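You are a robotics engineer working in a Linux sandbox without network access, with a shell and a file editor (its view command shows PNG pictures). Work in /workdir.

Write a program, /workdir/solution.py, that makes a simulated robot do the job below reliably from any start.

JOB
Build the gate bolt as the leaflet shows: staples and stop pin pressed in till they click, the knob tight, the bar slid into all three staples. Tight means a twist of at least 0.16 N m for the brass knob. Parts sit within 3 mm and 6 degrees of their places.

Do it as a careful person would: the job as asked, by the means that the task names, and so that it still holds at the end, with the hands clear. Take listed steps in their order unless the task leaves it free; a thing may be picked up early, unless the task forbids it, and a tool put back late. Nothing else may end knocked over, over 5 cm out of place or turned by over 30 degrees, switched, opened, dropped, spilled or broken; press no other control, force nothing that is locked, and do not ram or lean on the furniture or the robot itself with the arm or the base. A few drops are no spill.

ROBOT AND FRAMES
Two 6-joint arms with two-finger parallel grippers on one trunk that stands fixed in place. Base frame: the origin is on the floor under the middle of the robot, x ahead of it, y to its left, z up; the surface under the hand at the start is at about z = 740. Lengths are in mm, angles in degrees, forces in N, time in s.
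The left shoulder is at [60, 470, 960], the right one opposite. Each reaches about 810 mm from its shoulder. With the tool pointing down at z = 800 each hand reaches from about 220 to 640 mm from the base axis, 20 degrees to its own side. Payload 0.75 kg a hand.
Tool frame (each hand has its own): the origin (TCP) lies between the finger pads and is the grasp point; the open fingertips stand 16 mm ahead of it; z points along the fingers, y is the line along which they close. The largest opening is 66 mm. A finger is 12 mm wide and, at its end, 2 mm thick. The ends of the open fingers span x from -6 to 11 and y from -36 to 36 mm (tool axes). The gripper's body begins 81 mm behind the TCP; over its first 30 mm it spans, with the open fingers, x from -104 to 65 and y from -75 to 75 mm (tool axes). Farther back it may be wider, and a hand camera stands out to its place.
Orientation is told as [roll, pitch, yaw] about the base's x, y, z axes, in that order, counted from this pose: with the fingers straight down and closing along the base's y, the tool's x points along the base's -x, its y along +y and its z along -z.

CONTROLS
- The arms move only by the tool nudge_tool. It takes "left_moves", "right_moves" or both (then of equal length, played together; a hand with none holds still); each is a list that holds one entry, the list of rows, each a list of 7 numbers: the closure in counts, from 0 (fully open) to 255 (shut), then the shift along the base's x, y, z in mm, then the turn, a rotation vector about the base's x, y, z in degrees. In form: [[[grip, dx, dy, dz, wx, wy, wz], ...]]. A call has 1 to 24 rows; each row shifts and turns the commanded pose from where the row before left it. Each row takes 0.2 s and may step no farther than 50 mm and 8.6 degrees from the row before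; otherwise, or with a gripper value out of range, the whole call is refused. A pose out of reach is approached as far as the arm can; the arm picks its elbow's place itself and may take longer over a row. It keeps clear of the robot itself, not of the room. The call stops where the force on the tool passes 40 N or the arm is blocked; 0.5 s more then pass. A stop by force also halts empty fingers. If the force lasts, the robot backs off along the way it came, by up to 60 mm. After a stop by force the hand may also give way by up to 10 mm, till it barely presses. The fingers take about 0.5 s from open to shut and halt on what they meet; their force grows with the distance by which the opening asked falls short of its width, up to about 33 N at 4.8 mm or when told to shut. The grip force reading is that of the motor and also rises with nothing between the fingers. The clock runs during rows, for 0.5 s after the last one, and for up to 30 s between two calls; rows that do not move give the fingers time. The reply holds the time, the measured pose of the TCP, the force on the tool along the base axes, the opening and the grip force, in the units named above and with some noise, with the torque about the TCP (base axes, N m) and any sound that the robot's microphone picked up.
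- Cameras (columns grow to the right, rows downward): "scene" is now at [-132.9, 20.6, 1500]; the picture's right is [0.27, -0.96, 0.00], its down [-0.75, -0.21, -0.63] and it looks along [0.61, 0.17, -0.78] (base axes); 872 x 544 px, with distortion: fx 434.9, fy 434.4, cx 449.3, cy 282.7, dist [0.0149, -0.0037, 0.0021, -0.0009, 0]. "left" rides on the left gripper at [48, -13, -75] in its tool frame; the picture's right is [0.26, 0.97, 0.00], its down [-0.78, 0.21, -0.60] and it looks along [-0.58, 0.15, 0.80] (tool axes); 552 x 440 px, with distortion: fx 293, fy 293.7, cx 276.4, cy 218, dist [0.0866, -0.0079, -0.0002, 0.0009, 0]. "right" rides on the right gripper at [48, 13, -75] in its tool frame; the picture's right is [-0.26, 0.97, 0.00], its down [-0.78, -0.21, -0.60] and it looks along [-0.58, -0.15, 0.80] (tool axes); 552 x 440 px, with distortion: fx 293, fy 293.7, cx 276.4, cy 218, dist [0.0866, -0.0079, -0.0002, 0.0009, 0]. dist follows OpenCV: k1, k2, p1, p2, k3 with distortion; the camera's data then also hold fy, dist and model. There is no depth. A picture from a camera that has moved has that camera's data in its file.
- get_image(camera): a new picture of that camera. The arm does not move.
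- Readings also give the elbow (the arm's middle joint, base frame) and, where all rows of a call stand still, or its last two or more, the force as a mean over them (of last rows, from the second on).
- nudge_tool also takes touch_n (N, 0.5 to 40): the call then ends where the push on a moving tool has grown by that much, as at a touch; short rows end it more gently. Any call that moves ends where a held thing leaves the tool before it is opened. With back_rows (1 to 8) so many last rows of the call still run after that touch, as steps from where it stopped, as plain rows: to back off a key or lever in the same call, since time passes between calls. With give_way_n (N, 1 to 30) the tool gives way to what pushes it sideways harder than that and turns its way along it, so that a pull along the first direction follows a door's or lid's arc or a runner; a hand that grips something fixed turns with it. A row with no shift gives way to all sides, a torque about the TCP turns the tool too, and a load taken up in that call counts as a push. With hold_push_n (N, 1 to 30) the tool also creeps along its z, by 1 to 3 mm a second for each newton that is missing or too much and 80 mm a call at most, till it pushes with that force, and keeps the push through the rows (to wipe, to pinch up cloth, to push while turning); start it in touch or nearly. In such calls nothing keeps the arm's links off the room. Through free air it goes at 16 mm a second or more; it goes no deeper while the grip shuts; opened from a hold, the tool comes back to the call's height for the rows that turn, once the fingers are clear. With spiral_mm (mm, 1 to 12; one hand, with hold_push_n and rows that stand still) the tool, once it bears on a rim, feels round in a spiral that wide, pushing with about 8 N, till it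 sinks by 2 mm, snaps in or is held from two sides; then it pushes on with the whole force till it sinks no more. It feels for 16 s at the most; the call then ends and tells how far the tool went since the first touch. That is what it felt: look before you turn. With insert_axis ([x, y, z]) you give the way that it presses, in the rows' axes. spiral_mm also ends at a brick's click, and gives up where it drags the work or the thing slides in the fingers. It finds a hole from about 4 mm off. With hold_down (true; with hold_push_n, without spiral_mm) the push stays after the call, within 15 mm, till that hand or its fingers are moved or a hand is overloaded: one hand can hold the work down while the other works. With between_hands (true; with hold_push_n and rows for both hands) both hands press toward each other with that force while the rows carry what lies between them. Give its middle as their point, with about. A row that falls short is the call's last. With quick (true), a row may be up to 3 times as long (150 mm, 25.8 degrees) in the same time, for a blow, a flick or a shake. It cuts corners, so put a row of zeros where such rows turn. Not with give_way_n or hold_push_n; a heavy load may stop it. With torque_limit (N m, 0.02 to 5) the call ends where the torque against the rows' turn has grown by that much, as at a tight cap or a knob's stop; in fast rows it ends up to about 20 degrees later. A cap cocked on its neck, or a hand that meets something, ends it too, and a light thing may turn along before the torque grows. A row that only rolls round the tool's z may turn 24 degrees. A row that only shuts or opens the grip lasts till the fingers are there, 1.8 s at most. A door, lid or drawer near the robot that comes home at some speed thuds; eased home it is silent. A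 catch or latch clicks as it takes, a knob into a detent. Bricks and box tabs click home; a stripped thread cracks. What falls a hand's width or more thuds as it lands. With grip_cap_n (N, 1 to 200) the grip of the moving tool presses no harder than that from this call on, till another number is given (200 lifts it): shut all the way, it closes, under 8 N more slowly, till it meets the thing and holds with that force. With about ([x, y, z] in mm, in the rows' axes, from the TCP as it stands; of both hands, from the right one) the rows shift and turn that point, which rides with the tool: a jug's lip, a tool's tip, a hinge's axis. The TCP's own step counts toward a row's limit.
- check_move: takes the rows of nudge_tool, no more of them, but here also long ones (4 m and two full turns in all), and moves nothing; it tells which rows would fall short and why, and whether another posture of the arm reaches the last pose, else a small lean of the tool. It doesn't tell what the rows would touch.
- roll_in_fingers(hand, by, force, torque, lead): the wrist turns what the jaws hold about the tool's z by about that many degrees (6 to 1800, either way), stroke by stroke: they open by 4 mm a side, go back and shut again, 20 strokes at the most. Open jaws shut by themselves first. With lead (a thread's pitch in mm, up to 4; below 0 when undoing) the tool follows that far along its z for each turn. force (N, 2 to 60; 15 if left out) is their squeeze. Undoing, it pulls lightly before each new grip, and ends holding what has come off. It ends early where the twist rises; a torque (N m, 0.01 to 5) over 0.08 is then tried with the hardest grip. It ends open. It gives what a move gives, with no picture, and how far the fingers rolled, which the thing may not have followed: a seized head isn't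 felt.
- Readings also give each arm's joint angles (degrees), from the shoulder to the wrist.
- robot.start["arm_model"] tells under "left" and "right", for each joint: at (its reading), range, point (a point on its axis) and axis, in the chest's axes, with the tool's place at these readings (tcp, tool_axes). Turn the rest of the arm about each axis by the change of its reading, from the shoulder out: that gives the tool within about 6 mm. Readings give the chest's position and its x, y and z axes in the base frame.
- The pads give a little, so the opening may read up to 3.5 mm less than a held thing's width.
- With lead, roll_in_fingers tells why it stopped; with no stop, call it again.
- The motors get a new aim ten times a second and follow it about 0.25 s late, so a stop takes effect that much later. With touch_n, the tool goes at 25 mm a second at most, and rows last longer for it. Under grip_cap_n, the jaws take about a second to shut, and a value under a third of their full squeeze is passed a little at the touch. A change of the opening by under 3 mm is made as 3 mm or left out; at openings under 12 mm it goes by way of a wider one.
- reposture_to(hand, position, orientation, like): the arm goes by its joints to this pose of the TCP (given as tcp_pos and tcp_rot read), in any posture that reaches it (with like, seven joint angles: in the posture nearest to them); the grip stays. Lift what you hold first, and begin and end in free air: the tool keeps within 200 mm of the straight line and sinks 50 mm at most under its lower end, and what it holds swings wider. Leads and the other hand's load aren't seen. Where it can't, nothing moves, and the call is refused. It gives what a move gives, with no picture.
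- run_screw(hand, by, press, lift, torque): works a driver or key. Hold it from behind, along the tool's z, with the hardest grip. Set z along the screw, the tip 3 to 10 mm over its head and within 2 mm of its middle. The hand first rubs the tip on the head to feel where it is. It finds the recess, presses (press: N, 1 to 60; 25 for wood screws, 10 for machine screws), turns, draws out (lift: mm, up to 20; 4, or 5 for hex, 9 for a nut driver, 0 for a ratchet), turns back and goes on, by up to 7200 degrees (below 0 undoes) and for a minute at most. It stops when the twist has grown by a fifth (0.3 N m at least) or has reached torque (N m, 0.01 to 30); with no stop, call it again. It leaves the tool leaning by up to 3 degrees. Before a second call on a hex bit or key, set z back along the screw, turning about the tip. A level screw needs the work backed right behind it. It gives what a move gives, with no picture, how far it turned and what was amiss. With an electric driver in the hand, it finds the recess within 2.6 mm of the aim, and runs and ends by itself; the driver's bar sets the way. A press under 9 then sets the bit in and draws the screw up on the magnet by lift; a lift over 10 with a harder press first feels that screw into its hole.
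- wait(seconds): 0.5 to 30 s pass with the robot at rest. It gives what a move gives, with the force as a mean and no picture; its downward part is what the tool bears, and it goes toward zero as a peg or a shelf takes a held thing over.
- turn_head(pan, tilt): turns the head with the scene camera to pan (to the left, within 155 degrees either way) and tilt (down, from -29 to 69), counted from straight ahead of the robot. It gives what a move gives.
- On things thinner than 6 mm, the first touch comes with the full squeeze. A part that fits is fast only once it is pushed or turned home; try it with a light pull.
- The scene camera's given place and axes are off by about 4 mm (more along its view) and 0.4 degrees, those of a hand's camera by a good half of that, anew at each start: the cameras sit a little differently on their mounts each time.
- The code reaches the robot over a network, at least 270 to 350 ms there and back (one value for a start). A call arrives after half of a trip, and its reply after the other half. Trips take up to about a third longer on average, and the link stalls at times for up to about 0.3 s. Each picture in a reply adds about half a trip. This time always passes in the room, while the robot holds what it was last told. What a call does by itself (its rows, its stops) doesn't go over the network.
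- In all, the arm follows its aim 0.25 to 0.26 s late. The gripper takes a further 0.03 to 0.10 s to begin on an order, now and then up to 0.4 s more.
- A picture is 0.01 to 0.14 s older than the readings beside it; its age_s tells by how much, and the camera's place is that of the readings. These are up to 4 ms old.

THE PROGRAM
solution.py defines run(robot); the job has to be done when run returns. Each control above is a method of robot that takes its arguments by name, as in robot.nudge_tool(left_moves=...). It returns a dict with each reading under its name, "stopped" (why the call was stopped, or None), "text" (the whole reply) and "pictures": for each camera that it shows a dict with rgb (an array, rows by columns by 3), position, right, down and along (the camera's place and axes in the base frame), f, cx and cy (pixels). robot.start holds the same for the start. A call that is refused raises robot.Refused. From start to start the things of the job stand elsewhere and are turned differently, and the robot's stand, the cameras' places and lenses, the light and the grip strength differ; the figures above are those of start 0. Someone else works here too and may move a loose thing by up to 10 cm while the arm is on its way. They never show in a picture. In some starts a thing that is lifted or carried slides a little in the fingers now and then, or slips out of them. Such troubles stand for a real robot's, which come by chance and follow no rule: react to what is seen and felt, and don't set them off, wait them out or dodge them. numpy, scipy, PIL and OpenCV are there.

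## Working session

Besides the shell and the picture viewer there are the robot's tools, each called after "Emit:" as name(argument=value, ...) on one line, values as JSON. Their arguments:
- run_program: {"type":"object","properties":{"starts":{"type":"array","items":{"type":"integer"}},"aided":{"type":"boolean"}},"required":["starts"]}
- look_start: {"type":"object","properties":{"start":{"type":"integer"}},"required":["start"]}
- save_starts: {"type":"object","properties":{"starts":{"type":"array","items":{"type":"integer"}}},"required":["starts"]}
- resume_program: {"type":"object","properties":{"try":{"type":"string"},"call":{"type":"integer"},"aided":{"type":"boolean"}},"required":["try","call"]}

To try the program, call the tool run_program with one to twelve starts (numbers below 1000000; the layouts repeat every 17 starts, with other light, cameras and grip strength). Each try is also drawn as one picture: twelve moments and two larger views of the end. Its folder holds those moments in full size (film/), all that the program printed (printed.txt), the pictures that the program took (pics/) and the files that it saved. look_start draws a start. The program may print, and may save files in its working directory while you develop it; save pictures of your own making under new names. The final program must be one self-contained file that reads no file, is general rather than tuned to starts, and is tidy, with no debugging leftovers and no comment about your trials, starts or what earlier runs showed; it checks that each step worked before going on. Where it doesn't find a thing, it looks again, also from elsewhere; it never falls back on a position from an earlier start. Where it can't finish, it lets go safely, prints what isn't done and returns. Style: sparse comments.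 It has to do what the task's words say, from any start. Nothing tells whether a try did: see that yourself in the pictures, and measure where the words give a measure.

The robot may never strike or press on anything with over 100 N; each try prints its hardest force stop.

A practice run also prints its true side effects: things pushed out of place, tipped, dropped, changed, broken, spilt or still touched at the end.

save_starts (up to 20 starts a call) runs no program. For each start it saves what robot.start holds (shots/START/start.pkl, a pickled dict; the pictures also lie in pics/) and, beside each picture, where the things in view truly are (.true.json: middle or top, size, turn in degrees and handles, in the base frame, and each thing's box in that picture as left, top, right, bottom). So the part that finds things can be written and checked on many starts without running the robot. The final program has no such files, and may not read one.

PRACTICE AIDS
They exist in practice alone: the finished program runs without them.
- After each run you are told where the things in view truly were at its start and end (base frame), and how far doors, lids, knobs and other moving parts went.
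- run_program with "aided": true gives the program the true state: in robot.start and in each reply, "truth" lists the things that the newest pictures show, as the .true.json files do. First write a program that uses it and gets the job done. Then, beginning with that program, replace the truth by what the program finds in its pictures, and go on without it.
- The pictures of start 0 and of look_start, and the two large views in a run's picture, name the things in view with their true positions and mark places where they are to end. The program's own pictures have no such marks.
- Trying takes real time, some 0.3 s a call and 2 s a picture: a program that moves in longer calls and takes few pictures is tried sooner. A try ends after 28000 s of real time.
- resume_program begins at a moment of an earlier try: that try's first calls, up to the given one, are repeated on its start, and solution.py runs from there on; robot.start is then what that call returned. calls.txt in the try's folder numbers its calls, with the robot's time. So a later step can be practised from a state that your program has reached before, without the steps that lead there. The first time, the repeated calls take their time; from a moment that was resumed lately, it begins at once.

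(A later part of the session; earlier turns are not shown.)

```bash
cd /workdir; cat src/a_geom.py src/b_shapes.py src/c_vision.py
```

```text
import collections
import copy
import functools
import itertools
import math

import cv2
import numpy as np
from numpy.linalg import inv, norm, solve
from scipy.spatial.transform import Rotation

RAD = np.pi / 180
EX, EY, EZ = np.eye(3)
TABLE = 740.0


# Poses are 4x4 matrices; lengths in mm, angles in degrees.

def rot(v):
    return cv2.Rodrigues(np.asarray(v, float) * RAD)[0]


def rotvec(R):
    s = np.array([R[2, 1] - R[1, 2], R[0, 2] - R[2, 0], R[1, 0] - R[0, 1]]) / 2
    c, n = (R[0, 0] + R[1, 1] + R[2, 2] - 1) / 2, norm(s)
    if c < -0.99:
        return Rotation.from_matrix(R[:3, :3]).as_rotvec() / RAD
    return s * (np.arctan2(n, c) / n if n > 1e-12 else 1) / RAD


def pose(p=(0, 0, 0), r=(0, 0, 0)):
    M = np.eye(4)
    M[:3, :3] = r if np.ndim(r) == 2 else rot(r)
    M[:3, 3] = p
    return M


def turn(x=0, y=0, z=0):
    return pose(r=(x, y, z))


def shift(x=0, y=0, z=0):
    return pose((x, y, z))


def twist(x):
    return pose(x[:3], x[3:])


def untwist(M):
    return np.r_[M[:3, 3], rotvec(M)]


def apply(M, X):
    return np.asarray(X, float) @ M[:3, :3].T + M[:3, 3]


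def skew(v):
    return np.array([[0, -v[2], v[1]], [v[2], 0, -v[0]], [-v[1], v[0], 0]])


def adjoint(M):
    A = np.zeros((6, 6))
    A[:3, :3] = A[3:, 3:] = M[:3, :3]
    A[:3, 3:] = skew(M[:3, 3]) @ M[:3, :3] * RAD
    return A


def heading(v):
    return np.arctan2(v[1], v[0]) / RAD


def flat(p):
    """A point or direction on the table as a complex number."""
    return p[0] + 1j * p[1]


def wrap(a, period=360):
    return (a + period / 2) % period - period / 2


def angle(a, b):
    return np.arccos(np.clip(a @ b / norm(a) / norm(b), -1, 1)) / RAD


def gap(A, B):
    return norm(A[:3, 3] - B[:3, 3]), norm(rotvec(A[:3, :3].T @ B[:3, :3]))


def between(A, B, t):
    return pose(A[:3, 3] + t * (B[:3, 3] - A[:3, 3]), rot(t * rotvec(B[:3, :3] @ A[:3, :3].T)) @ A[:3, :3])


SIDE = {'left': -1, 'right': 1}
DOWN = turn(y=180)
UPPER, FORE, HAND = np.hypot(60, 300), 300.0, 199.7
CRANK = np.arctan2(60, 300) / RAD
FLANGE = pose((HAND, 0, 0), (0, 90, 0))
MOUNT = {'left': twist([47.7, -12.6, -75.25, -31.15, -23.99, 72.42]),
         'right': twist([47.7, 12.6, -75.25, -25.68, -33.36, 100.8])}


def shoulder(hand):
    return np.array([60, -470.0 * SIDE[hand], 960])


def forward(hand, q):
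    """The tool's pose, and the point and axis of each joint."""
    s = SIDE[hand]
    M, points, axes = np.eye(4), [], []
    links = (shoulder(hand), (0, 0, 0), (60, 0, 300), (FORE, 0, 0), (0, 0, 0), (0, 0, 0))
    for link, axis, a in zip(links, (s * EZ, EY, EY, s * EX, EY, s * EX), q - np.array([0, 0, 90, 0, 0, 0])):
        M = M @ pose(link, axis * a)
        points.append(M[:3, 3])
        axes.append(M[:3, :3] @ axis)
    return M @ FLANGE, np.array(points), np.array(axes)


def jacobian(hand, q):
    M, points, axes = forward(hand, q)
    return np.c_[np.cross(axes, M[:3, 3] - points) * RAD, axes].T


def inverse(hand, M):
    s = SIDE[hand]
    (xx, yx, zx, px), (xy, yy, zy, py), (xz, yz, zz, pz) = M[:3].tolist()
    wx, wy, wz = px - HAND * zx - 60, py - HAND * zy + 470 * s, pz - HAND * zz - 960
    d = math.hypot(wx, wy, wz)
    if not 60 < d < UPPER + FORE:
        return None
    waist = math.atan2(wy, wx)
    lift = math.asin(wz / d) + math.acos((UPPER ** 2 + d * d - FORE ** 2) / (2 * UPPER * d))
    elbow = math.pi - math.acos((UPPER ** 2 + FORE ** 2 - d * d) / (2 * UPPER * FORE))
    cw, sw, cp, sp = math.cos(waist), math.sin(waist), math.cos(elbow - lift), math.sin(elbow - lift)
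    along = lambda x, y, z: cp * (cw * x + sw * y) - sp * z
    roll = math.atan2(cw * zy - sw * zx, -sp * (cw * zx + sw * zy) - cp * zz)
    return np.array([s * waist, (90 - CRANK) * RAD - lift, elbow + CRANK * RAD, s * roll,
                     math.acos(max(-1, min(1, along(zx, zy, zz)))), s * math.atan2(along(yx, yy, yz), -along(xx, xy, xz))]) / RAD


def joints_at(hand, M, q):
    """The joint angles near q that give the pose M."""
    scale = np.array([1, 1, 1, 3, 3, 3])
    for _ in range(3):
        A, J = forward(hand, q)[0], jacobian(hand, q) * scale[:, None]
        miss = np.r_[M[:3, 3] - A[:3, 3], rotvec(M[:3, :3] @ A[:3, :3].T)] * scale
        q = q + solve(J.T @ J + 0.01 * np.eye(6), J.T @ miss)
    return q


# A shape is a list of convex pieces: (corner points, material).

def box(x0, x1, y0, y1, z0, z1):
    return np.array(list(itertools.product((x0, x1), (y0, y1), (z0, z1))), float)


def lathe(x, y, profile, n=16):
    a = np.arange(n) * 2 * np.pi / n
    return np.array([[x + r * np.cos(t), y + r * np.sin(t), z] for r, z in profile for t in a])


def placed(shape, M):
    return [(apply(M, X), material) for X, material in shape]


def plate(half, peg_x, leg_xs):
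    slab = np.concatenate([lathe(x, y, [(5, 0), (5, 5)]) for x in (5 - half, half - 5) for y in (-22, 22)])
    return ([(slab, 'metal')] + [(lathe(x, y, [(3.35, 5)]), 'hole') for x in (-peg_x, peg_x) for y in (-PEG_Y, PEG_Y)]
            + [(lathe(x, y, [(3.1, 5)]), 'hole') for x in leg_xs for y in (-LEG_Y, LEG_Y)])


BOARD_H = 28.0
PIN_X, STAPLE_X, LEG_Y = -125.0, (-55.0, 35.0, 102.0), 12.6
PEG_X, PEG_Y = (-73.0, 53.0, 85.0, 119.0), 19.0
BOARD = ([(box(-150, 150, -58, 58, -26.8, 0), 'wood'), (lathe(PIN_X, 0, [(3.1, 0)]), 'hole')]
         + [(lathe(x, y, [(2.62, 0)]), 'hole') for x in STAPLE_X for y in (-LEG_Y, LEG_Y)]
         + [(lathe(x, y, [(3, 0), (3, 4.7), (1.3, 8.6)]), 'metal') for x in PEG_X for y in (-PEG_Y, PEG_Y)])
BACK, KEEPER = plate(75, 63, (-45, 45)), plate(26, 17, (0,))
BAR_X, BORE_X = 20.0, -18.0
BAR = [(np.r_[box(-95, 87, -9, 9, 6, 6), box(95, 95, -5.5, 5.5, 3.2, 3.2)], 'steel'), (lathe(BORE_X, 0, [(3.8, 6)]), 'hole'),
       (box(-95, 87, -9, 9, -6, 6), 'unseen'), (box(87, 95, -5.5, 5.5, -3.2, 3.2), 'unseen')]
FLANKS = {s: (np.r_[box(-95, 87, 9 * s, 9 * s, -6, 6), box(95, 95, 5.5 * s, 5.5 * s, -3.2, 3.2)], 'steel') for s in (1, -1)}
STAPLE = ([(np.r_[box(-7, 7, -16, 16, 13.2, 15.4), box(-7, 7, -12, 12, 18.2, 18.2)], 'metal')]
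          + [(box(-7, 7, 10 * s, 16 * s, 0, 13.2), 'metal') for s in (1, -1)]
          + [(lathe(0, y, [(2.33, 0), (2.33, -13.6), (1.2, -16)]), 'metal') for y in (-LEG_Y, LEG_Y)])
KNOB = [(lathe(0, 0, [(3.5, 32.6), (9.2, 30.9), (13.4, 25.9), (13.4, 16.2), (5.6, 10)], 24), 'brass'),
        (lathe(0, 0, [(5.6, 10), (5.6, 5)]), 'brass'), (lathe(0, 0, [(5.6, 5), (7.8, 2.3), (7.8, 0)]), 'brass'),
        (lathe(0, 0, [(2.85, 0), (2.85, -7)]), 'metal')]
PIN = [(lathe(0, 0, [(5, 22), (8, 18.5), (8, 0)]), 'metal'), (lathe(0, 0, [(2.85, 0), (2.85, -9.5), (1.4, -12)]), 'metal')]
REST = ([(box(-108, 108, y - 6, y + 6, 0, 14), 'wood') for y in (-56, -15, 15, 56)]
        + [(box(x - 8, x + 8, -56, 56, 0, 5), 'wood') for x in (-60, 60)])
RACK = ([(box(-120, 120, -28, 28, 0, 24), 'wood'), (lathe(50, 0, [(3.9, 24)]), 'hole'), (lathe(98, 0, [(5, 24)]), 'hole')]
        + [(lathe(x, y, [(3.55, 24)]), 'hole') for x in (-95, -45, 5) for y in (-LEG_Y, LEG_Y)])

# The gripper, in the tool's frame. TIP lies between the ends of the fingers.
TIP = np.array([3.5, 0, 16.2])
BLADE = np.r_[box(-1.4, 8.4, -0.1, 2, 16.2, 16.2), box(-24.7, -24.7, 6.4, 27.6, -48, -48), box(20, 20, 7.2, 27.6, -42, -42)]
PUSHER = np.array([[-1.4, 0, 16.2], [8.4, 0, 16.2], [-4.1, 0, 8.7], [9.9, 0, 8.7]])
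KNUCKLE = np.r_[lathe(17.3, -50.5, [(10.9, 8.2), (10.9, 25.5)])[:, [0, 2, 1]], box(-28, 20, 7, 25.5, -70, -48)]


def fingers(opening, pieces=(BLADE, KNUCKLE)):
    return [(X * [1, s, 1] + [0, s * opening / 2, 0], 'metal') for s in (1, -1) for X in pieces]


def lattice(x0, x1, y0, y1, z0, z1, step=16):
    axes = [np.linspace(a, b, int(np.ceil((b - a) / step)) + 1) for a, b in ((x0, x1), (y0, y1), (z0, z1))]
    X = np.array(list(itertools.product(*axes)))
    return X[((X == X.min(0)) | (X == X.max(0))).any(1)]


BODY = np.concatenate([lattice(-24, 24, -75, 75, -100, -72), lattice(-38, 32, -36, 36, -140, -84, 24), lattice(-34, 34, -34, 34, -240, -150, 34)]
                      + [lattice(x, x, -27, 27, z, z) for x, z in ((38, -78), (52, -70), (65, -82), (52, -95), (-55, -100),
                                                                   (-70, -92), (-85, -84), (-104, -96), (-104, -112), (-80, -135))])
FINGER = np.concatenate([BLADE[[0, 2, 4, 6]] + (BLADE[[8, 10, 16, 18]] - BLADE[[0, 2, 4, 6]]) * t for t in (0, 0.08, 0.17, 0.3, 0.45, 0.6, 0.8, 1)]
                        + [box(-27, 28, 8, 26, -56, -56)[::2]])
FINGER = np.r_[FINGER, (FINGER[1::4] + FINGER[3::4]) / 2]


UNMIX = inv(np.array([[-0.14, 0.33], [-0.17, -0.42]]))


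class View:
    """A picture, its material maps and its camera. `eye` is the camera's pose in the frame that fits refer to."""

    def __init__(self, picture):
        self.rgb = picture['rgb']
        u, _, vt = np.linalg.svd(np.array([picture['right'], picture['down'], picture['along']], float).T)
        self.told = self.eye = pose(picture['position'], u @ vt)
        self.K = np.array([[picture['f'], 0, picture['cx']], [0, picture.get('fy', picture['f']), picture['cy']], [0, 0, 1]])
        self.dist = np.array(picture.get('dist', np.zeros(5)), float)
        self.size = self.rgb.shape[:2]
        self.hidden = np.zeros(self.size, np.uint8)
        image = cv2.GaussianBlur(self.rgb.astype(np.float32), (0, 0), 0.8)
        level = image.mean(2)
        dark, dim = np.percentile(level[::3, ::3], (2, 18))
        grey = image[level <= dim][::5]
        self.image = (image / np.median(grey / (grey.mean(1, keepdims=True) + 1e-3), 0)).astype(np.float32)
        log = np.log(np.maximum(self.image - 0.55 * dark, 0.2 * dark + 1))
        red, blue, light = log[..., 0] - log[..., 1], log[..., 2] - log[..., 1], log.mean(2)
        green = np.clip(UNMIX[0, 0] * red + UNMIX[0, 1] * blue, 0, 1.2)
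        wood = np.clip(UNMIX[1, 0] * red + UNMIX[1, 1] * blue, 0, 1.2)
        metal = np.clip(1 - green - wood, 0, 1)
        maps = {'green': green, 'wood': np.minimum(wood, 1), 'steel': metal, 'metal': metal - 0.6 * light,
                'hole': 0.4 * metal - 1.2 * light, 'brass': np.clip(-blue - 0.3, 0, 0.6) * 1.6, 'light': light}
        self.maps = {name: m.astype(np.float32) for name, m in maps.items()}

    def seen_from(self, eye):
        view = copy.copy(self)
        view.eye = eye
        return view

    def pixels(self, X):
        x, y = X[..., 0] / X[..., 2], X[..., 1] / X[..., 2]
        k1, k2, p1, p2, k3 = self.dist
        r = np.minimum(x * x + y * y, 3)
        f = 1 + r * (k1 + r * (k2 + r * k3))
        return np.stack([(x * f + 2 * p1 * x * y + p2 * (r + 2 * x * x)) * self.K[0, 0] + self.K[0, 2],
                         (y * f + 2 * p2 * x * y + p1 * (r + 2 * y * y)) * self.K[1, 1] + self.K[1, 2]], -1)

    def project(self, X):
        return self.pixels(apply(inv(self.eye), X))

    def on_level(self, uv, z):
        n = cv2.undistortPoints(np.array(uv, float).reshape(-1, 1, 2), self.K, self.dist)[:, 0]
        rays = np.c_[n, np.ones(len(n))] @ self.eye[:3, :3].T
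        return self.eye[:3, 3] + rays * ((z - self.eye[2, 3]) / rays[:, 2])[:, None]

    def rim(self, X, spacing=3.0):
        """Points along the outline of a convex piece: in the camera's frame, as pixels, and their outward normals."""
        X = apply(inv(self.eye), X)
        front = X[:, 2] >= 12
        if not front.any():
            return None
        if not front.all():
            a, b = X[front][:, None], X[~front][None]
            X = np.r_[X[front], (a + (b - a) * ((a[..., 2] - 12) / (a[..., 2] - b[..., 2]))[..., None]).reshape(-1, 3)]
        flat = X[:, :2] / X[:, 2:]
        hull = cv2.convexHull(flat.astype(np.float32), returnPoints=False)[:, 0]
        if len(hull) < 3:
            return None
        after = np.r_[hull[1:], hull[0]]
        length = norm(flat[after] - flat[hull], axis=1) * self.K[0, 0] + 1e-9
        ends = np.r_[0, np.cumsum(length)]
        count = int(np.clip(ends[-1] / spacing, 10, 900))
        along = (np.arange(count) + 0.5) * ends[-1] / count
        i = np.searchsorted(ends, along) - 1
        a, b, t = X[hull[i]], X[after[i]], (along - ends[i]) / length[i]
        t = t * a[:, 2] / (t * a[:, 2] + (1 - t) * b[:, 2])
        points = a + (b - a) * t[:, None]
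        uv = self.pixels(points)
        tangent = self.pixels(points + 0.002 * (b - a)) - uv
        tangent /= norm(tangent, axis=1, keepdims=True) + 1e-12
        return points, uv, tangent[:, ::-1] * [1, -1]

    def mask(self, shape, grow=0):
        mask = np.zeros(self.size, np.uint8)
        for X, _ in shape:
            rim = self.rim(X, 2.0)
            if rim:
                paint(mask, rim[1])
        return cv2.dilate(mask, np.ones((2 * grow + 1,) * 2, np.uint8)) if grow else mask

    def without(self, shape, grow=2):
        view = copy.copy(self)
        view.hidden = self.hidden | self.mask(shape, grow)
        return view

    def outline(self, shape, M):
        """The points of a shape's outline that can show as edges, and the piece that each belongs to."""
        rims = [(k, m, self.rim(apply(M, X), 6.0 if m == 'wood' else 3.0)) for k, (X, m) in enumerate(shape) if m != 'unseen']
        rims = [r for r in rims if r[2]]
        masks = {}
        for _, material, rim in rims:
            paint(masks.setdefault(material, np.zeros(self.size, np.uint8)), rim[1])
        found = [(np.zeros((0, 3)), np.zeros((0, 2)), np.zeros((0, 2)), np.zeros(0, int))]
        for material, mask in masks.items():
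            points, uv, normal, piece = map(np.concatenate, zip(*[(*rim, [k] * len(rim[0])) for k, m, rim in rims if m == material]))
            outside = uv + 2 * normal
            bad = covered(mask, outside) | covered(self.hidden, uv) | covered(self.hidden, outside)
            bad |= norm(points[:, :2], axis=1) > 1.25 * points[:, 2]
            solids = [X for X, m in shape if m not in (material, 'hole')]
            if solids:
                camera = inv(M) @ self.eye
                bad[~bad] = shaded(camera[:3, 3], apply(camera, points[~bad]), solids)
            found.append((points[~bad], uv[~bad], normal[~bad], piece[~bad]))
        return [np.concatenate(column) for column in zip(*found)]

    def edges(self, materials, uv, normal, reach):
        """How far along its normal each outline point finds its edge, and how strong that is."""
        step = 0.5 if reach < 8 else 1.0
        half = int(round(1.5 / step))
        pad = half + int(3 / step)
        along = np.arange(-int(reach / step) - pad, int(reach / step) + pad + 1) * step
        grid = uv[:, None] + normal[:, None] * along[:, None]
        profile = np.zeros(grid.shape[:2], np.float32)
        for material in set(materials):
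            profile[materials == material] = sample(self.maps[material], grid[materials == material])
        drop = profile[:, pad - half:-pad - half] - profile[:, pad + half:-pad + half]
        best = np.argmax(np.minimum(drop, 0.5 + 0.2 * drop) * np.exp(-0.5 * (along[pad:-pad] / reach) ** 2), 1)
        rows = np.arange(len(best))
        strength, best = drop[rows, best], best + pad
        if step == 1:
            return along[best], strength
        colour = sample(self.image, grid)[rows[:, None], best[:, None] + np.arange(-6, 7)]
        change = colour[:, 9:12].mean(1) - colour[:, 1:4].mean(1)
        slope = np.einsum('nkc,nc->nk', colour[:, 2:] - colour[:, :-2], change)
        k = np.argmax(slope[:, 1:-1] * np.exp(-0.5 * (np.arange(-4, 5) / 5) ** 2), 1) + 1
        a, b, c = slope[rows, k - 1], slope[rows, k], slope[rows, k + 1]
        return along[best] + step * (k - 5 + np.clip(0.5 * (a - c) / np.minimum(a - 2 * b + c, -1e-6), -1, 1)), strength


def sample(image, uv):
    uv = uv.astype(np.float32)
    return cv2.remap(image, uv[..., 0], uv[..., 1], cv2.INTER_LINEAR, borderMode=cv2.BORDER_REPLICATE)


def paint(mask, uv, value=1):
    cv2.fillPoly(mask, [np.round(np.clip(uv, -3000, 3000) * 8).astype(np.int32)], value, shift=3)


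def covered(mask, uv):
    height, width = mask.shape
    u, v = np.round(uv).astype(int).T
    return (u < 2) | (u > width - 3) | (v < 2) | (v > height - 3) | (mask[v.clip(0, height - 1), u.clip(0, width - 1)] > 0)


def shaded(eye, X, solids):
    """Which points lie behind or within one of the solids, each taken as a box."""
    lo, hi = np.array([S.min(0) for S in solids]) + 0.2, np.array([S.max(0) for S in solids]) - 0.2
    rate = 1 / (X - eye + 1e-9)[:, None]
    a, b = (lo - eye) * rate, (hi - eye) * rate
    return (np.minimum(a, b).max(2).clip(0) < np.maximum(a, b).min(2).clip(None, 1)).any(1)


def nudged(M, x):
    return pose(M[:3, 3] + x[:3], rot(x[3:]) @ M[:3, :3])


Fit = collections.namedtuple('Fit', 'pose score count weight detail')
WIDE, NEAR, FINE = (30, 20, 12, 7, 5, 3, 2), (12, 7, 5, 3, 2), (5, 3, 2)


def fit(views, shape, guess, spread, reaches=NEAR, start=None):
    """Aligns a shape's outline with the edges in the views. `spread` is the doubt about the guess: shifts, then turns."""
    M = guess if start is None else start
    prior = np.diag(1 / np.square(spread)) if np.ndim(spread) == 1 else inv(spread)
    materials = np.array([material for _, material in shape])
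    for reach in reaches:
        rows = []
        for view in views:
            points, uv, normal, piece = view.outline(shape, M)
            if len(points):
                pull = np.stack([((view.pixels(points + 0.01 * e) - uv) * normal).sum(1) * 100 for e in np.eye(3)], 1)
                pull = pull @ view.eye[:3, :3].T
                lever = apply(view.eye, points) - M[:3, 3]
                rows.append((np.c_[pull, np.cross(lever, pull) * RAD], *view.edges(materials[piece], uv, normal, reach), piece, points))
        if sum(len(row[1]) for row in rows) < 8:
            return Fit(M, 0.0, 0, np.zeros((6, 6)), None)
        J, offset, strength, piece, points = [np.concatenate(column) for column in zip(*rows)]
        trust = np.clip((strength - 0.08) / 0.25, 0, 1)
        moved, x = np.r_[M[:3, 3] - guess[:3, 3], rotvec(M[:3, :3] @ guess[:3, :3].T)], np.zeros(6)
        for scale in np.maximum(reach * np.array([1.5, 1, 0.6, 0.4, 0.4]), 0.8):
            w = trust / (1 + ((offset - J @ x) / scale) ** 2) ** 2 / max(scale, 1.5) ** 2
            weight = (J.T * w) @ J
            x = solve(weight + prior, (J.T * w) @ offset - prior @ moved)
        M = nudged(M, x)
    miss = offset - J @ x
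    return Fit(M, float(np.mean(trust * (abs(miss) < 1.2))), len(miss), weight,
               dict(J=J, miss=miss, w=w, piece=piece, points=points, good=trust * (abs(miss) < 1.2)))
```

```bash
cd /workdir; cat src/d_calib.py src/e_arm.py src/f_room.py
```

```text
ARM_DOUBT = np.array([1.5, 0.6, 0.7, 4, 2, 2.5] + [2, 2, 2.5, 0.3, 0.3, 0.3] + [3, 3, 3, 0.3, 0.3, 0.4])
HEAD_DOUBT = np.array([4, 4, 8, 0.5, 0.5, 0.5])
ON_TABLE = np.array([60, 60, 0.3, 0.05, 0.05, 20])
SIGHT_NOISE = np.diag([0.35, 0.35, 0.35, 0.08, 0.08, 0.08]) ** 2


class Calibration:
    """Joint zeros, camera mounts and arm bases, estimated together from all sightings of things that lie still."""

    def __init__(self):
        self.where = {'left': slice(0, 18), 'right': slice(18, 36), 'scene': slice(36, 42)}
        self.doubt = np.r_[ARM_DOUBT, ARM_DOUBT, HEAD_DOUBT]
        self.x = np.zeros(42)
        self.cov = np.diag(self.doubt ** 2)
        self.marks, self.sightings = [], []
        self.place_bases()

    def of(self, camera):
        return self.x[self.where[camera]]

    def place_bases(self):
        self.base = {hand: pose(shoulder(hand)) @ twist(self.of(hand)[12:]) @ pose(-shoulder(hand)) for hand in SIDE}
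        self.unbase = {hand: inv(M) for hand, M in self.base.items()}

    def mount(self, hand):
        return MOUNT[hand] @ twist(self.of(hand)[6:12])

    def eye(self, camera, state):
        """The camera's true pose for its joint angles or told pose, and how that twists with the calibration."""
        if camera == 'scene':
            E = state @ twist(self.of(camera))
            return E, adjoint(E)
        M, points, axes = forward(camera, state + self.of(camera)[:6])
        E = self.base[camera] @ M @ self.mount(camera)
        return E, np.c_[np.c_[np.cross(points, axes) * RAD, axes].T, adjoint(E), adjoint(pose(shoulder(camera)))]

    def new_mark(self, M):
        self.marks.append(M)
        self.x = np.r_[self.x, np.zeros(6)]
        self.doubt = np.r_[self.doubt, ON_TABLE]
        self.cov = np.block([[self.cov, np.zeros((len(self.cov), 6))], [np.zeros((6, len(self.cov))), np.diag(ON_TABLE ** 2)]])
        return len(self.marks) - 1

    def mark(self, k):
        return self.marks[k] @ twist(self.x[42 + 6 * k:48 + 6 * k])

    def link(self, camera, state, k):
        E, J = self.eye(camera, state)
        M = self.mark(k)
        row = np.zeros((6, len(self.x)))
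        row[:, self.where[camera]] = -adjoint(inv(M)) @ J
        row[:, 42 + 6 * k:48 + 6 * k] = np.eye(6)
        return inv(E) @ M, row

    def expect(self, view, k):
        """The covariance of where mark k appears in this view, as shifts and turns along the room's axes."""
        row = self.link(view.camera, view.state, k)[1]
        A = adjoint(pose(r=self.mark(k)[:3, :3]))
        return A @ (row @ self.cov @ row.T + SIGHT_NOISE) @ A.T

    def surprise(self, camera, state, k):
        row = self.link(camera, state, k)[1]
        return np.linalg.slogdet(np.eye(6) + solve(SIGHT_NOISE, row @ self.cov @ row.T))[1]

    def add(self, view, k, found):
        A = adjoint(pose(r=found.pose[:3, :3]))
        noise = inv(A.T @ found.weight @ A + 1e-6 * np.eye(6)) + SIGHT_NOISE
        self.sightings.append((view.camera, view.state, k, inv(view.eye) @ found.pose, inv(noise)))
        self.update()

    def update(self):
        for round_ in range(4):
            H = np.diag(1 / self.doubt ** 2)
            g = H @ self.x
            for camera, state, k, seen, weight in self.sightings:
                expected, row = self.link(camera, state, k)
                miss = untwist(inv(seen) @ expected)
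                w = weight / (1 + miss @ weight @ miss / 25 if round_ > 1 else 1)
                H += row.T @ w @ row
                g += row.T @ w @ miss
            self.cov = inv(H)
            self.x = self.x - self.cov @ g
            self.place_bases()


REACH, EMPTY = 585.0, 1.2
SLACK = np.array([0.33, 0.9, 0.5, 0.15, 0.15, 0.35])
STIFFNESS = np.array([80, 220, 260, 55, 75, 30]) * RAD


class Trouble(Exception):
    pass


class Arm:
    """One arm. Poses given to it and taken from it are true poses, corrected by its calibration."""

    def __init__(self, robot, hand, cal):
        self.robot, self.hand, self.cal = robot, hand, cal
        self.grip, self.sounds = 0, []
        self.part = self.hold = self.taken = None
        self.read(robot.start)
        self.aim, self.bias = self.q.copy(), np.zeros(6)

    def read(self, reply):
        self.reply = reply
        tilt = Rotation.from_euler('xyz', reply[self.hand + '_tcp_rot'], degrees=True).as_matrix()
        q = np.delete(np.array(reply[self.hand + '_joint angles'], float), 2)
        self.q = joints_at(self.hand, pose(reply[self.hand + '_tcp_pos'], tilt) @ DOWN, q)
        self.opening = reply[self.hand + '_opening']
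        self.sounds += [line for line in reply['text'].splitlines() if line.startswith('heard')]

    @property
    def tool(self):
        return self.pose_at(self.q)

    @property
    def tip(self):
        return apply(self.tool, TIP)

    def pose_at(self, q):
        return self.cal.base[self.hand] @ forward(self.hand, q + self.cal.of(self.hand)[:6])[0]

    def solve(self, M):
        q = inverse(self.hand, self.cal.unbase[self.hand] @ M)
        return None if q is None else q - self.cal.of(self.hand)[:6]

    def ease(self, *poses):
        """How far the postures stay from the joints' limits and from a straight elbow or wrist, in degrees."""
        least = 90
        for M in poses:
            q = self.solve(M)
            if q is None:
                return -90
            waist, lift, elbow, roll, pitch, spin = q.tolist()
            least = min(least, 120 - abs(waist), 2 * (66 - lift), lift + 60, elbow - 36, 165 - elbow,
                        160 - abs(roll), 1.5 * (pitch - 16), 121 - pitch, 168 - abs(spin))
        return least

    def look(self):
        view = View(self.robot.get_image(camera=self.hand)['pictures'][self.hand])
        view.camera, view.state = self.hand, joints_at(self.hand, view.told @ inv(MOUNT[self.hand]), self.q)
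        view.eye = self.cal.eye(self.hand, view.state)[0]
        view.tool = view.eye @ inv(self.cal.mount(self.hand))
        view.hidden = view.mask(placed(fingers(self.opening), view.tool), 3)
        return view

    def send(self, aims, still=0, **options):
        """Commands a series of joint angles. Returns why the move was stopped, if it was."""
        steps, last = [], self.aim
        for aim in aims:
            poses = [forward(self.hand, q)[0] for q in [last] + self.sweep(aim, last, 45, 8)]
            steps += [np.r_[b[:3, 3] - a[:3, 3], rotvec(b[:3, :3] @ a[:3, :3].T)] for a, b in zip(poses, poses[1:])]
            last = aim
        rows = [[float(self.grip)] + [round(float(x), 3) for x in step] for step in steps + [np.zeros(6)] * still]
        self.aim = last
        for k in range(0, len(rows), 24):
            self.read(self.robot.nudge_tool(**{self.hand + '_moves': [rows[k:k + 24]]}, **options))
            if self.reply['stopped'] or 'out of reach' in self.reply['text']:
                self.aim, self.bias = self.q.copy(), np.zeros(6)
                return self.reply['stopped'] or 'it fell short'

    def follow(self, path):
        """Each joint is led by its friction slack while it moves. What it then still misses is kept as its bias."""
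        points = forward(self.hand, path[-1])[1]
        slack = 0.85 * SLACK * [1, 0.2 + 0.8 * norm((points[3] - points[0])[:2]) / 480, 1, 1, 1, 1]
        lead, last, aims = np.zeros(6), self.q, []
        for q in path:
            step = q - last
            lead = lead + np.clip(abs(step) / 0.05, 0, 1) ** 2 * (np.sign(step) * slack - lead)
            aims.append(q + self.bias + lead)
            last = q
        stopped = self.send(aims + [aims[-1]] * 2 + [path[-1] + self.bias])
        if stopped:
            raise Trouble(f'the {self.hand} arm was stopped: {stopped}')
        self.bias = self.aim - self.q

    def line(self, M, step=25, swing=5):
        A = self.tool
        far, turned = gap(A, M)
        n = int(np.ceil(max(far / step, turned / swing, 1)))
        path = [self.solve(between(A, M, t)) for t in np.arange(1, n + 1) / n]
        if any(q is None for q in path):
            raise Trouble('a pose is out of reach')
        return list(np.unwrap([self.q] + path, axis=0, period=360)[1:])

    def sweep(self, q1, q0=None, step=35, swing=6.5):
        q0 = self.q if q0 is None else q0
        parts = 8 if abs(q1 - q0).max() > 10 else 1
        poses = [forward(self.hand, q0 + (q1 - q0) * t)[0] for t in np.linspace(0, 1, parts + 1)]
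        rate = max(max(far / step, turned / swing) for far, turned in map(gap, poses, poses[1:]))
        n = int(np.ceil(max(parts * rate, 1)))
        return [q0 + (q1 - q0) * t for t in np.arange(1, n + 1) / n]

    def raised(self, q, height):
        """The joints for the same pose higher up, drawn in as far as the reach demands."""
        M = shift(z=height) @ self.pose_at(q)
        wrist = apply(M, -HAND * EZ) - shoulder(self.hand)
        M[:3, 3] -= wrist * max(0, 1 - REACH / norm(wrist))
        high = self.solve(M)
        return q + wrap(high - q) if height else q

    def route(self, goal, things):
        """Joint angles that lead to the goal, over the things where need be."""
        X = np.r_[BODY, finger_points(self.opening), apply(self.hold, self.part.skin) if self.part else finger_points(65.9 * (1 - self.grip / 255))]
        room = lambda qs: clearance(spread([self.pose_at(q) for q in qs], X), things)
        need = min(30, room([self.q]) - 1, room([goal]) - 1)
        best = None
        for rise, fall in ((0, 0), (40, 40), (80, 80), (80, 140), (140, 80), (140, 140), (200, 200)):
            a, b = self.raised(self.q, rise), self.raised(goal, fall)
            middle = self.sweep(b, a)
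            path = (self.sweep(a) if rise else []) + middle + (self.sweep(goal, b) if fall else [])
            margin = min(room(path) - need, room(middle) - min(35, 10 + 2.5 * len(middle)))
            if best is None or margin > best[0]:
                best = margin, path
            if margin >= 0:
                break
        return best[1]

    def travel(self, M, things):
        goal = self.solve(M)
        if goal is None:
            raise Trouble('a pose is out of reach')
        self.follow(self.route(goal, things))

    def miss(self, M, point=TIP):
        return np.r_[apply(M, point) - apply(self.tool, point), rotvec(M[:3, :3] @ self.tool[:3, :3].T)]

    def trim(self, M, point, tolerance):
        """The joint angles that bring a point of the tool to its place, moving the stickier joints least."""
        A, points, axes = forward(self.hand, self.q + self.cal.of(self.hand)[:6])
        J = np.c_[np.cross(axes, apply(A, point) - points) * RAD, axes].T / tolerance[:, None]
        miss, best = self.miss(M, point) / tolerance, None
        for big in itertools.product((0, 1), repeat=3):
            free = np.r_[big, 1, 1, 1]
            step = solve((J * free).T @ (J * free) + 0.1 * np.eye(6), (J * free).T @ miss)
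            cost = norm(miss - J @ step) ** 2 + 0.35 * sum(big)
            if best is None or cost < best[0]:
                best = cost, self.q + step
        return best[1]

    def settle(self, M, within=0.7, height=None, point=TIP, tries=7):
        tolerance = np.array([within, within, height or within, 1.5 * within + 0.3, 1.5 * within + 0.3, within + 0.1])
        for _ in range(tries):
            miss = self.miss(M, point)
            if max(norm(miss[:2]) / within, *abs(miss / tolerance)) < 1:
                return True
            far = norm(miss[:3]) > 4 or norm(miss[3:]) > 3
            self.follow(self.line(M, 8, 3) if far else [self.trim(M, point, tolerance)])
        return False

    def lower(self, M, point=TIP, step=2.5):
        """Goes down to a pose in small, corrected steps until it meets something. Returns how far it stays above."""
        free, stalls = self.bias, 0
        above = -self.miss(M, point)[2]
        while above > 0.4 and stalls < 3:
            self.follow([self.trim(shift(z=max(above - step, -0.5)) @ M, point, np.array([0.6, 0.6, 0.7, 1.2, 1.2, 0.7]))])
            above, before = -self.miss(M, point)[2], above
            stalls = stalls + 1 if before - above < 0.5 else 0
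            if before - above > 0.6 * step:
                free = self.bias
        self.relax(free)
        return above

    def glide(self, A, B, step=12):
        """Follows the line from one pose to another in corrected steps."""
        n = int(np.ceil(max(gap(A, B)[0] / step, 1)))
        for t in np.arange(1, n + 1) / n:
            self.follow(self.line(between(A, B, t), 4))

    def shove(self, M, way, length):
        """Pushes along a line from a pose, in ever smaller steps. Returns how far it got."""
        gone = lambda: -self.miss(M)[:3] @ way
        for _ in range(int(length / 6) + 9):
            if length - gone() < 0.6:
                break
            self.follow(self.line(pose(way * (gone() + min(0.6 * (length - gone()) + 0.3, 9))) @ M, 3))
        return gone()

    def relax(self, bias):
        self.bias = bias
        self.send([self.q + bias], still=1)

    def rise(self, height, back=0):
        self.follow(self.line(self.pose_at(self.raised(self.solve(self.tool @ shift(z=-back)), height)), 12))

    def lean(self, force, point=TIP):
        """The joint offsets that make a point of the tool push with a force."""
        M, points, axes = forward(self.hand, self.q)
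        return np.cross(axes, apply(M, point) - points) @ force / 1000 / STIFFNESS

    def open_to(self, width):
        grip, self.grip = self.grip, float(np.clip(255 * (1 - width / 65.9), 0, 255))
        if grip != self.grip or abs(self.opening - width) > 3:
            self.send([], still=3)


class Thing:
    """`lying` is its usual pose on a point of the table and `odd` lists the others.
    `carry` lists grips to move it with, `mount` those to build it in with."""

    def __init__(self, name, shape, lying=np.eye(4), carry=(), mount=None, odd=()):
        self.name, self.lying, self.odd, self.pose = name, lying, list(odd), lying
        self.carry, self.mount, self.mark = carry, mount or carry, None
        self.reshape(shape)

    def reshape(self, shape):
        self.shape = shape
        solids = [X for X, material in shape if material not in ('hole', 'steel')]
        self.lo, self.hi = np.array([X.min(0) for X in solids]), np.array([X.max(0) for X in solids])
        self.middle = (self.lo.min(0) + self.hi.max(0)) / 2
        self.radius, self.corners = norm(self.hi.max(0) - self.middle), np.concatenate(solids)
        self.skin = np.concatenate([lattice(*np.c_[lo, hi].ravel(), 12) for lo, hi in zip(self.lo, self.hi)])

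    @property
    def centre(self):
        return apply(self.pose, self.middle)

    @property
    def solid(self):
        return placed(self.shape, self.pose)

    def at(self, M):
        other = copy.copy(self)
        other.pose = M
        return other

    def showing(self, M):
        """Its shape as it shows in a pose. Steep faces of the bar mirror the table and give no edge."""
        if self.name != 'bar':
            return self.shape
        return BAR[0 if M[2, 2] > 0.35 else 2:] + [FLANKS[s] for s in FLANKS if s * M[2, 1] > 0.35]

    def distance(self, X, horizon=60):
        X = X[norm(X - self.centre, axis=1) < self.radius + horizon]
        if not len(X):
            return horizon
        X = apply(inv(self.pose), X)[:, None]
        out = np.maximum(self.lo - X, X - self.hi)
        return min(horizon, (norm(np.maximum(out, 0), axis=2) + np.minimum(out.max(2), 0)).min())


def spread(poses, X):
    poses = np.reshape(poses, (-1, 4, 4))
    return (np.einsum('pij,nj->pni', poses[:, :3, :3], X) + poses[:, None, :3, 3]).reshape(-1, 3)


def finger_points(opening):
    return np.concatenate([FINGER * [1, s, 1] + [0, s * opening / 2, 0] for s in (1, -1)])


def clearance(X, things, table=True):
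    return min([X[:, 2].min() - TABLE if table else 60] + [thing.distance(X) for thing in things])


def grasp(point, approach, closing):
    """The tool's pose with the ends of the fingers at a point."""
    z = np.asarray(approach, float) / norm(approach)
    y = closing - z * (z @ closing)
    R = np.c_[np.cross(y, z), y, z] / [norm(y), norm(y), 1]
    return pose(point - R @ TIP, R)


def aimed(hand, point, distance, yaw, lean, tilt):
    """The tool's pose at which its camera sees a point just beyond the fingertips."""
    camera = MOUNT[hand][:3, 3]
    ray = 0.25 * EX - camera / norm(camera)
    R = rot(yaw * EZ) @ rot(lean * EX) @ rot(tilt * EY) @ DOWN[:3, :3]
    return pose(point - R @ (camera + ray * distance / norm(ray)), R)


Grip = collections.namedtuple('Grip', 'pose width opening weight')


def grips(point, down, across, width, tilts, gaps=(8, 4.5), weight=1.0, rise=0.0):
    """Grips across a part. A leaning tool is set higher by `rise` times the sine of its lean."""
    return [Grip(grasp(point - down * rise * abs(np.sin(tilt * RAD)), rot(across * tilt) @ down, across * sign), width,
                 min(width + 2 * gap, 65.9), weight * (1 - abs(tilt) / 70) * (1 if gap == gaps[0] else 0.8))
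            for tilt in tilts for sign in (1, -1) for gap in gaps]


def slanted(point, width):
    """The grip on a lying part that leaves the hand clear of the board once the part stands upright."""
    approach = rot(40 * EY) @ EX
    return [Grip(grasp(point, approach, np.cross(EX, approach)), width, width + 2 * gap, weight) for gap, weight in ((8, 1), (4.5, 0.8))]


def plate_grips(x, across, width):
    return grips((x, 0, 1), -EZ, across, width, (0, 8, -8, 16, -16, 24, -24), (8,), 1 - abs(x) / 25, 4.9)


def bar_grips(x):
    return grips((x, 0, -1.5), -EZ, EY, 18, (0, 10, -10, 20, -20, 30, -30), (7, 4.5), rise=4.9)


def on_side(height, middle):
    return shift(z=height) @ turn(y=90) @ shift(z=-middle)


def small_grips(*spots):
    return [grip for point, across, width, weight in spots for grip in grips(point, EX, across, width, LEANS, weight=weight, rise=3)]


LEANS = (0, 12, -12, 24, -24, 36, -36, 48, -48)
KINDS = {thing.name: thing for thing in (
    Thing('board', BOARD, shift(z=BOARD_H)),
    Thing('rack', RACK),
    Thing('rest', REST),
    Thing('back plate', BACK, carry=[grip for x in (0, 10, -10) for grip in plate_grips(x, EY, 54)]),
    Thing('keeper plate', KEEPER, carry=plate_grips(0, EY, 54) + plate_grips(0, EX, 52)),
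    Thing('bar', BAR, shift(z=6), bar_grips(0), odd=[shift(z=9) @ turn(x=90)]),
    Thing('knob', KNOB, on_side(13, 12.8), small_grips(((7.5, 0, 21), EY, 26, 1), ((5, 0, 3), EY, 15, 0.5), ((3, 0, 12.8), EZ, 39.6, 0.3)),
          slanted((2.5, 0, 18.5), 26), [shift(z=32.6) @ DOWN]),
    Thing('staple', STAPLE, on_side(7, 1.1),
          small_grips(((4.5, 0, 8), EY, 32, 1), ((4, 0, 15.7), EZ, 5, 0.5), ((4, 13, 6), EY, 6, 0.45), ((4, -13, 6), EY, 6, 0.45)),
          slanted((0, 0, 9), 32), [shift(z=18.2) @ DOWN, shift(z=16) @ turn(x=90)]),
    Thing('pin', PIN, on_side(8, 5), small_grips(((5, 0, 9), EY, 16, 1), ((4, 0, -6.5), EY, 5.7, 0.45), ((3, 0, 5), EZ, 34, 0.3)),
          slanted((2, 0, 9), 16), [shift(z=22) @ DOWN]))}
ROBOT = Thing('robot', [(box(0, 188, -700, 700, 700, 842), 'metal')] + [(box(0, 203, y - 90, y + 90, 700, 900), 'metal') for y in (-470, 470)])
MIDWAY = Thing('midway', [(box(270, 450, -90, 90, TABLE, TABLE + 20), 'green')])


def best_of(options, bound, exact):
    """The option whose exact merit is highest and above zero. `bound` is a quick upper limit of that merit."""
    top, choice = 0, None
    for limit, option in sorted(((bound(option), option) for option in options), key=lambda pair: -pair[0]):
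        if limit <= top:
            break
        merit = min(limit, exact(option))
        if merit > top:
            top, choice = merit, option
    return choice


def leeway(M, opening, things):
    """How much room the hand has at a pose and on its way down to it. Zero is the least that will do."""
    tips = clearance(spread([shift(z=z) @ M for z in (3, 12)], finger_points(opening)), things, table=False)
    return min(3 * (tips - 2), clearance(spread([M, shift(z=30) @ M], BODY), things) - 7)
```

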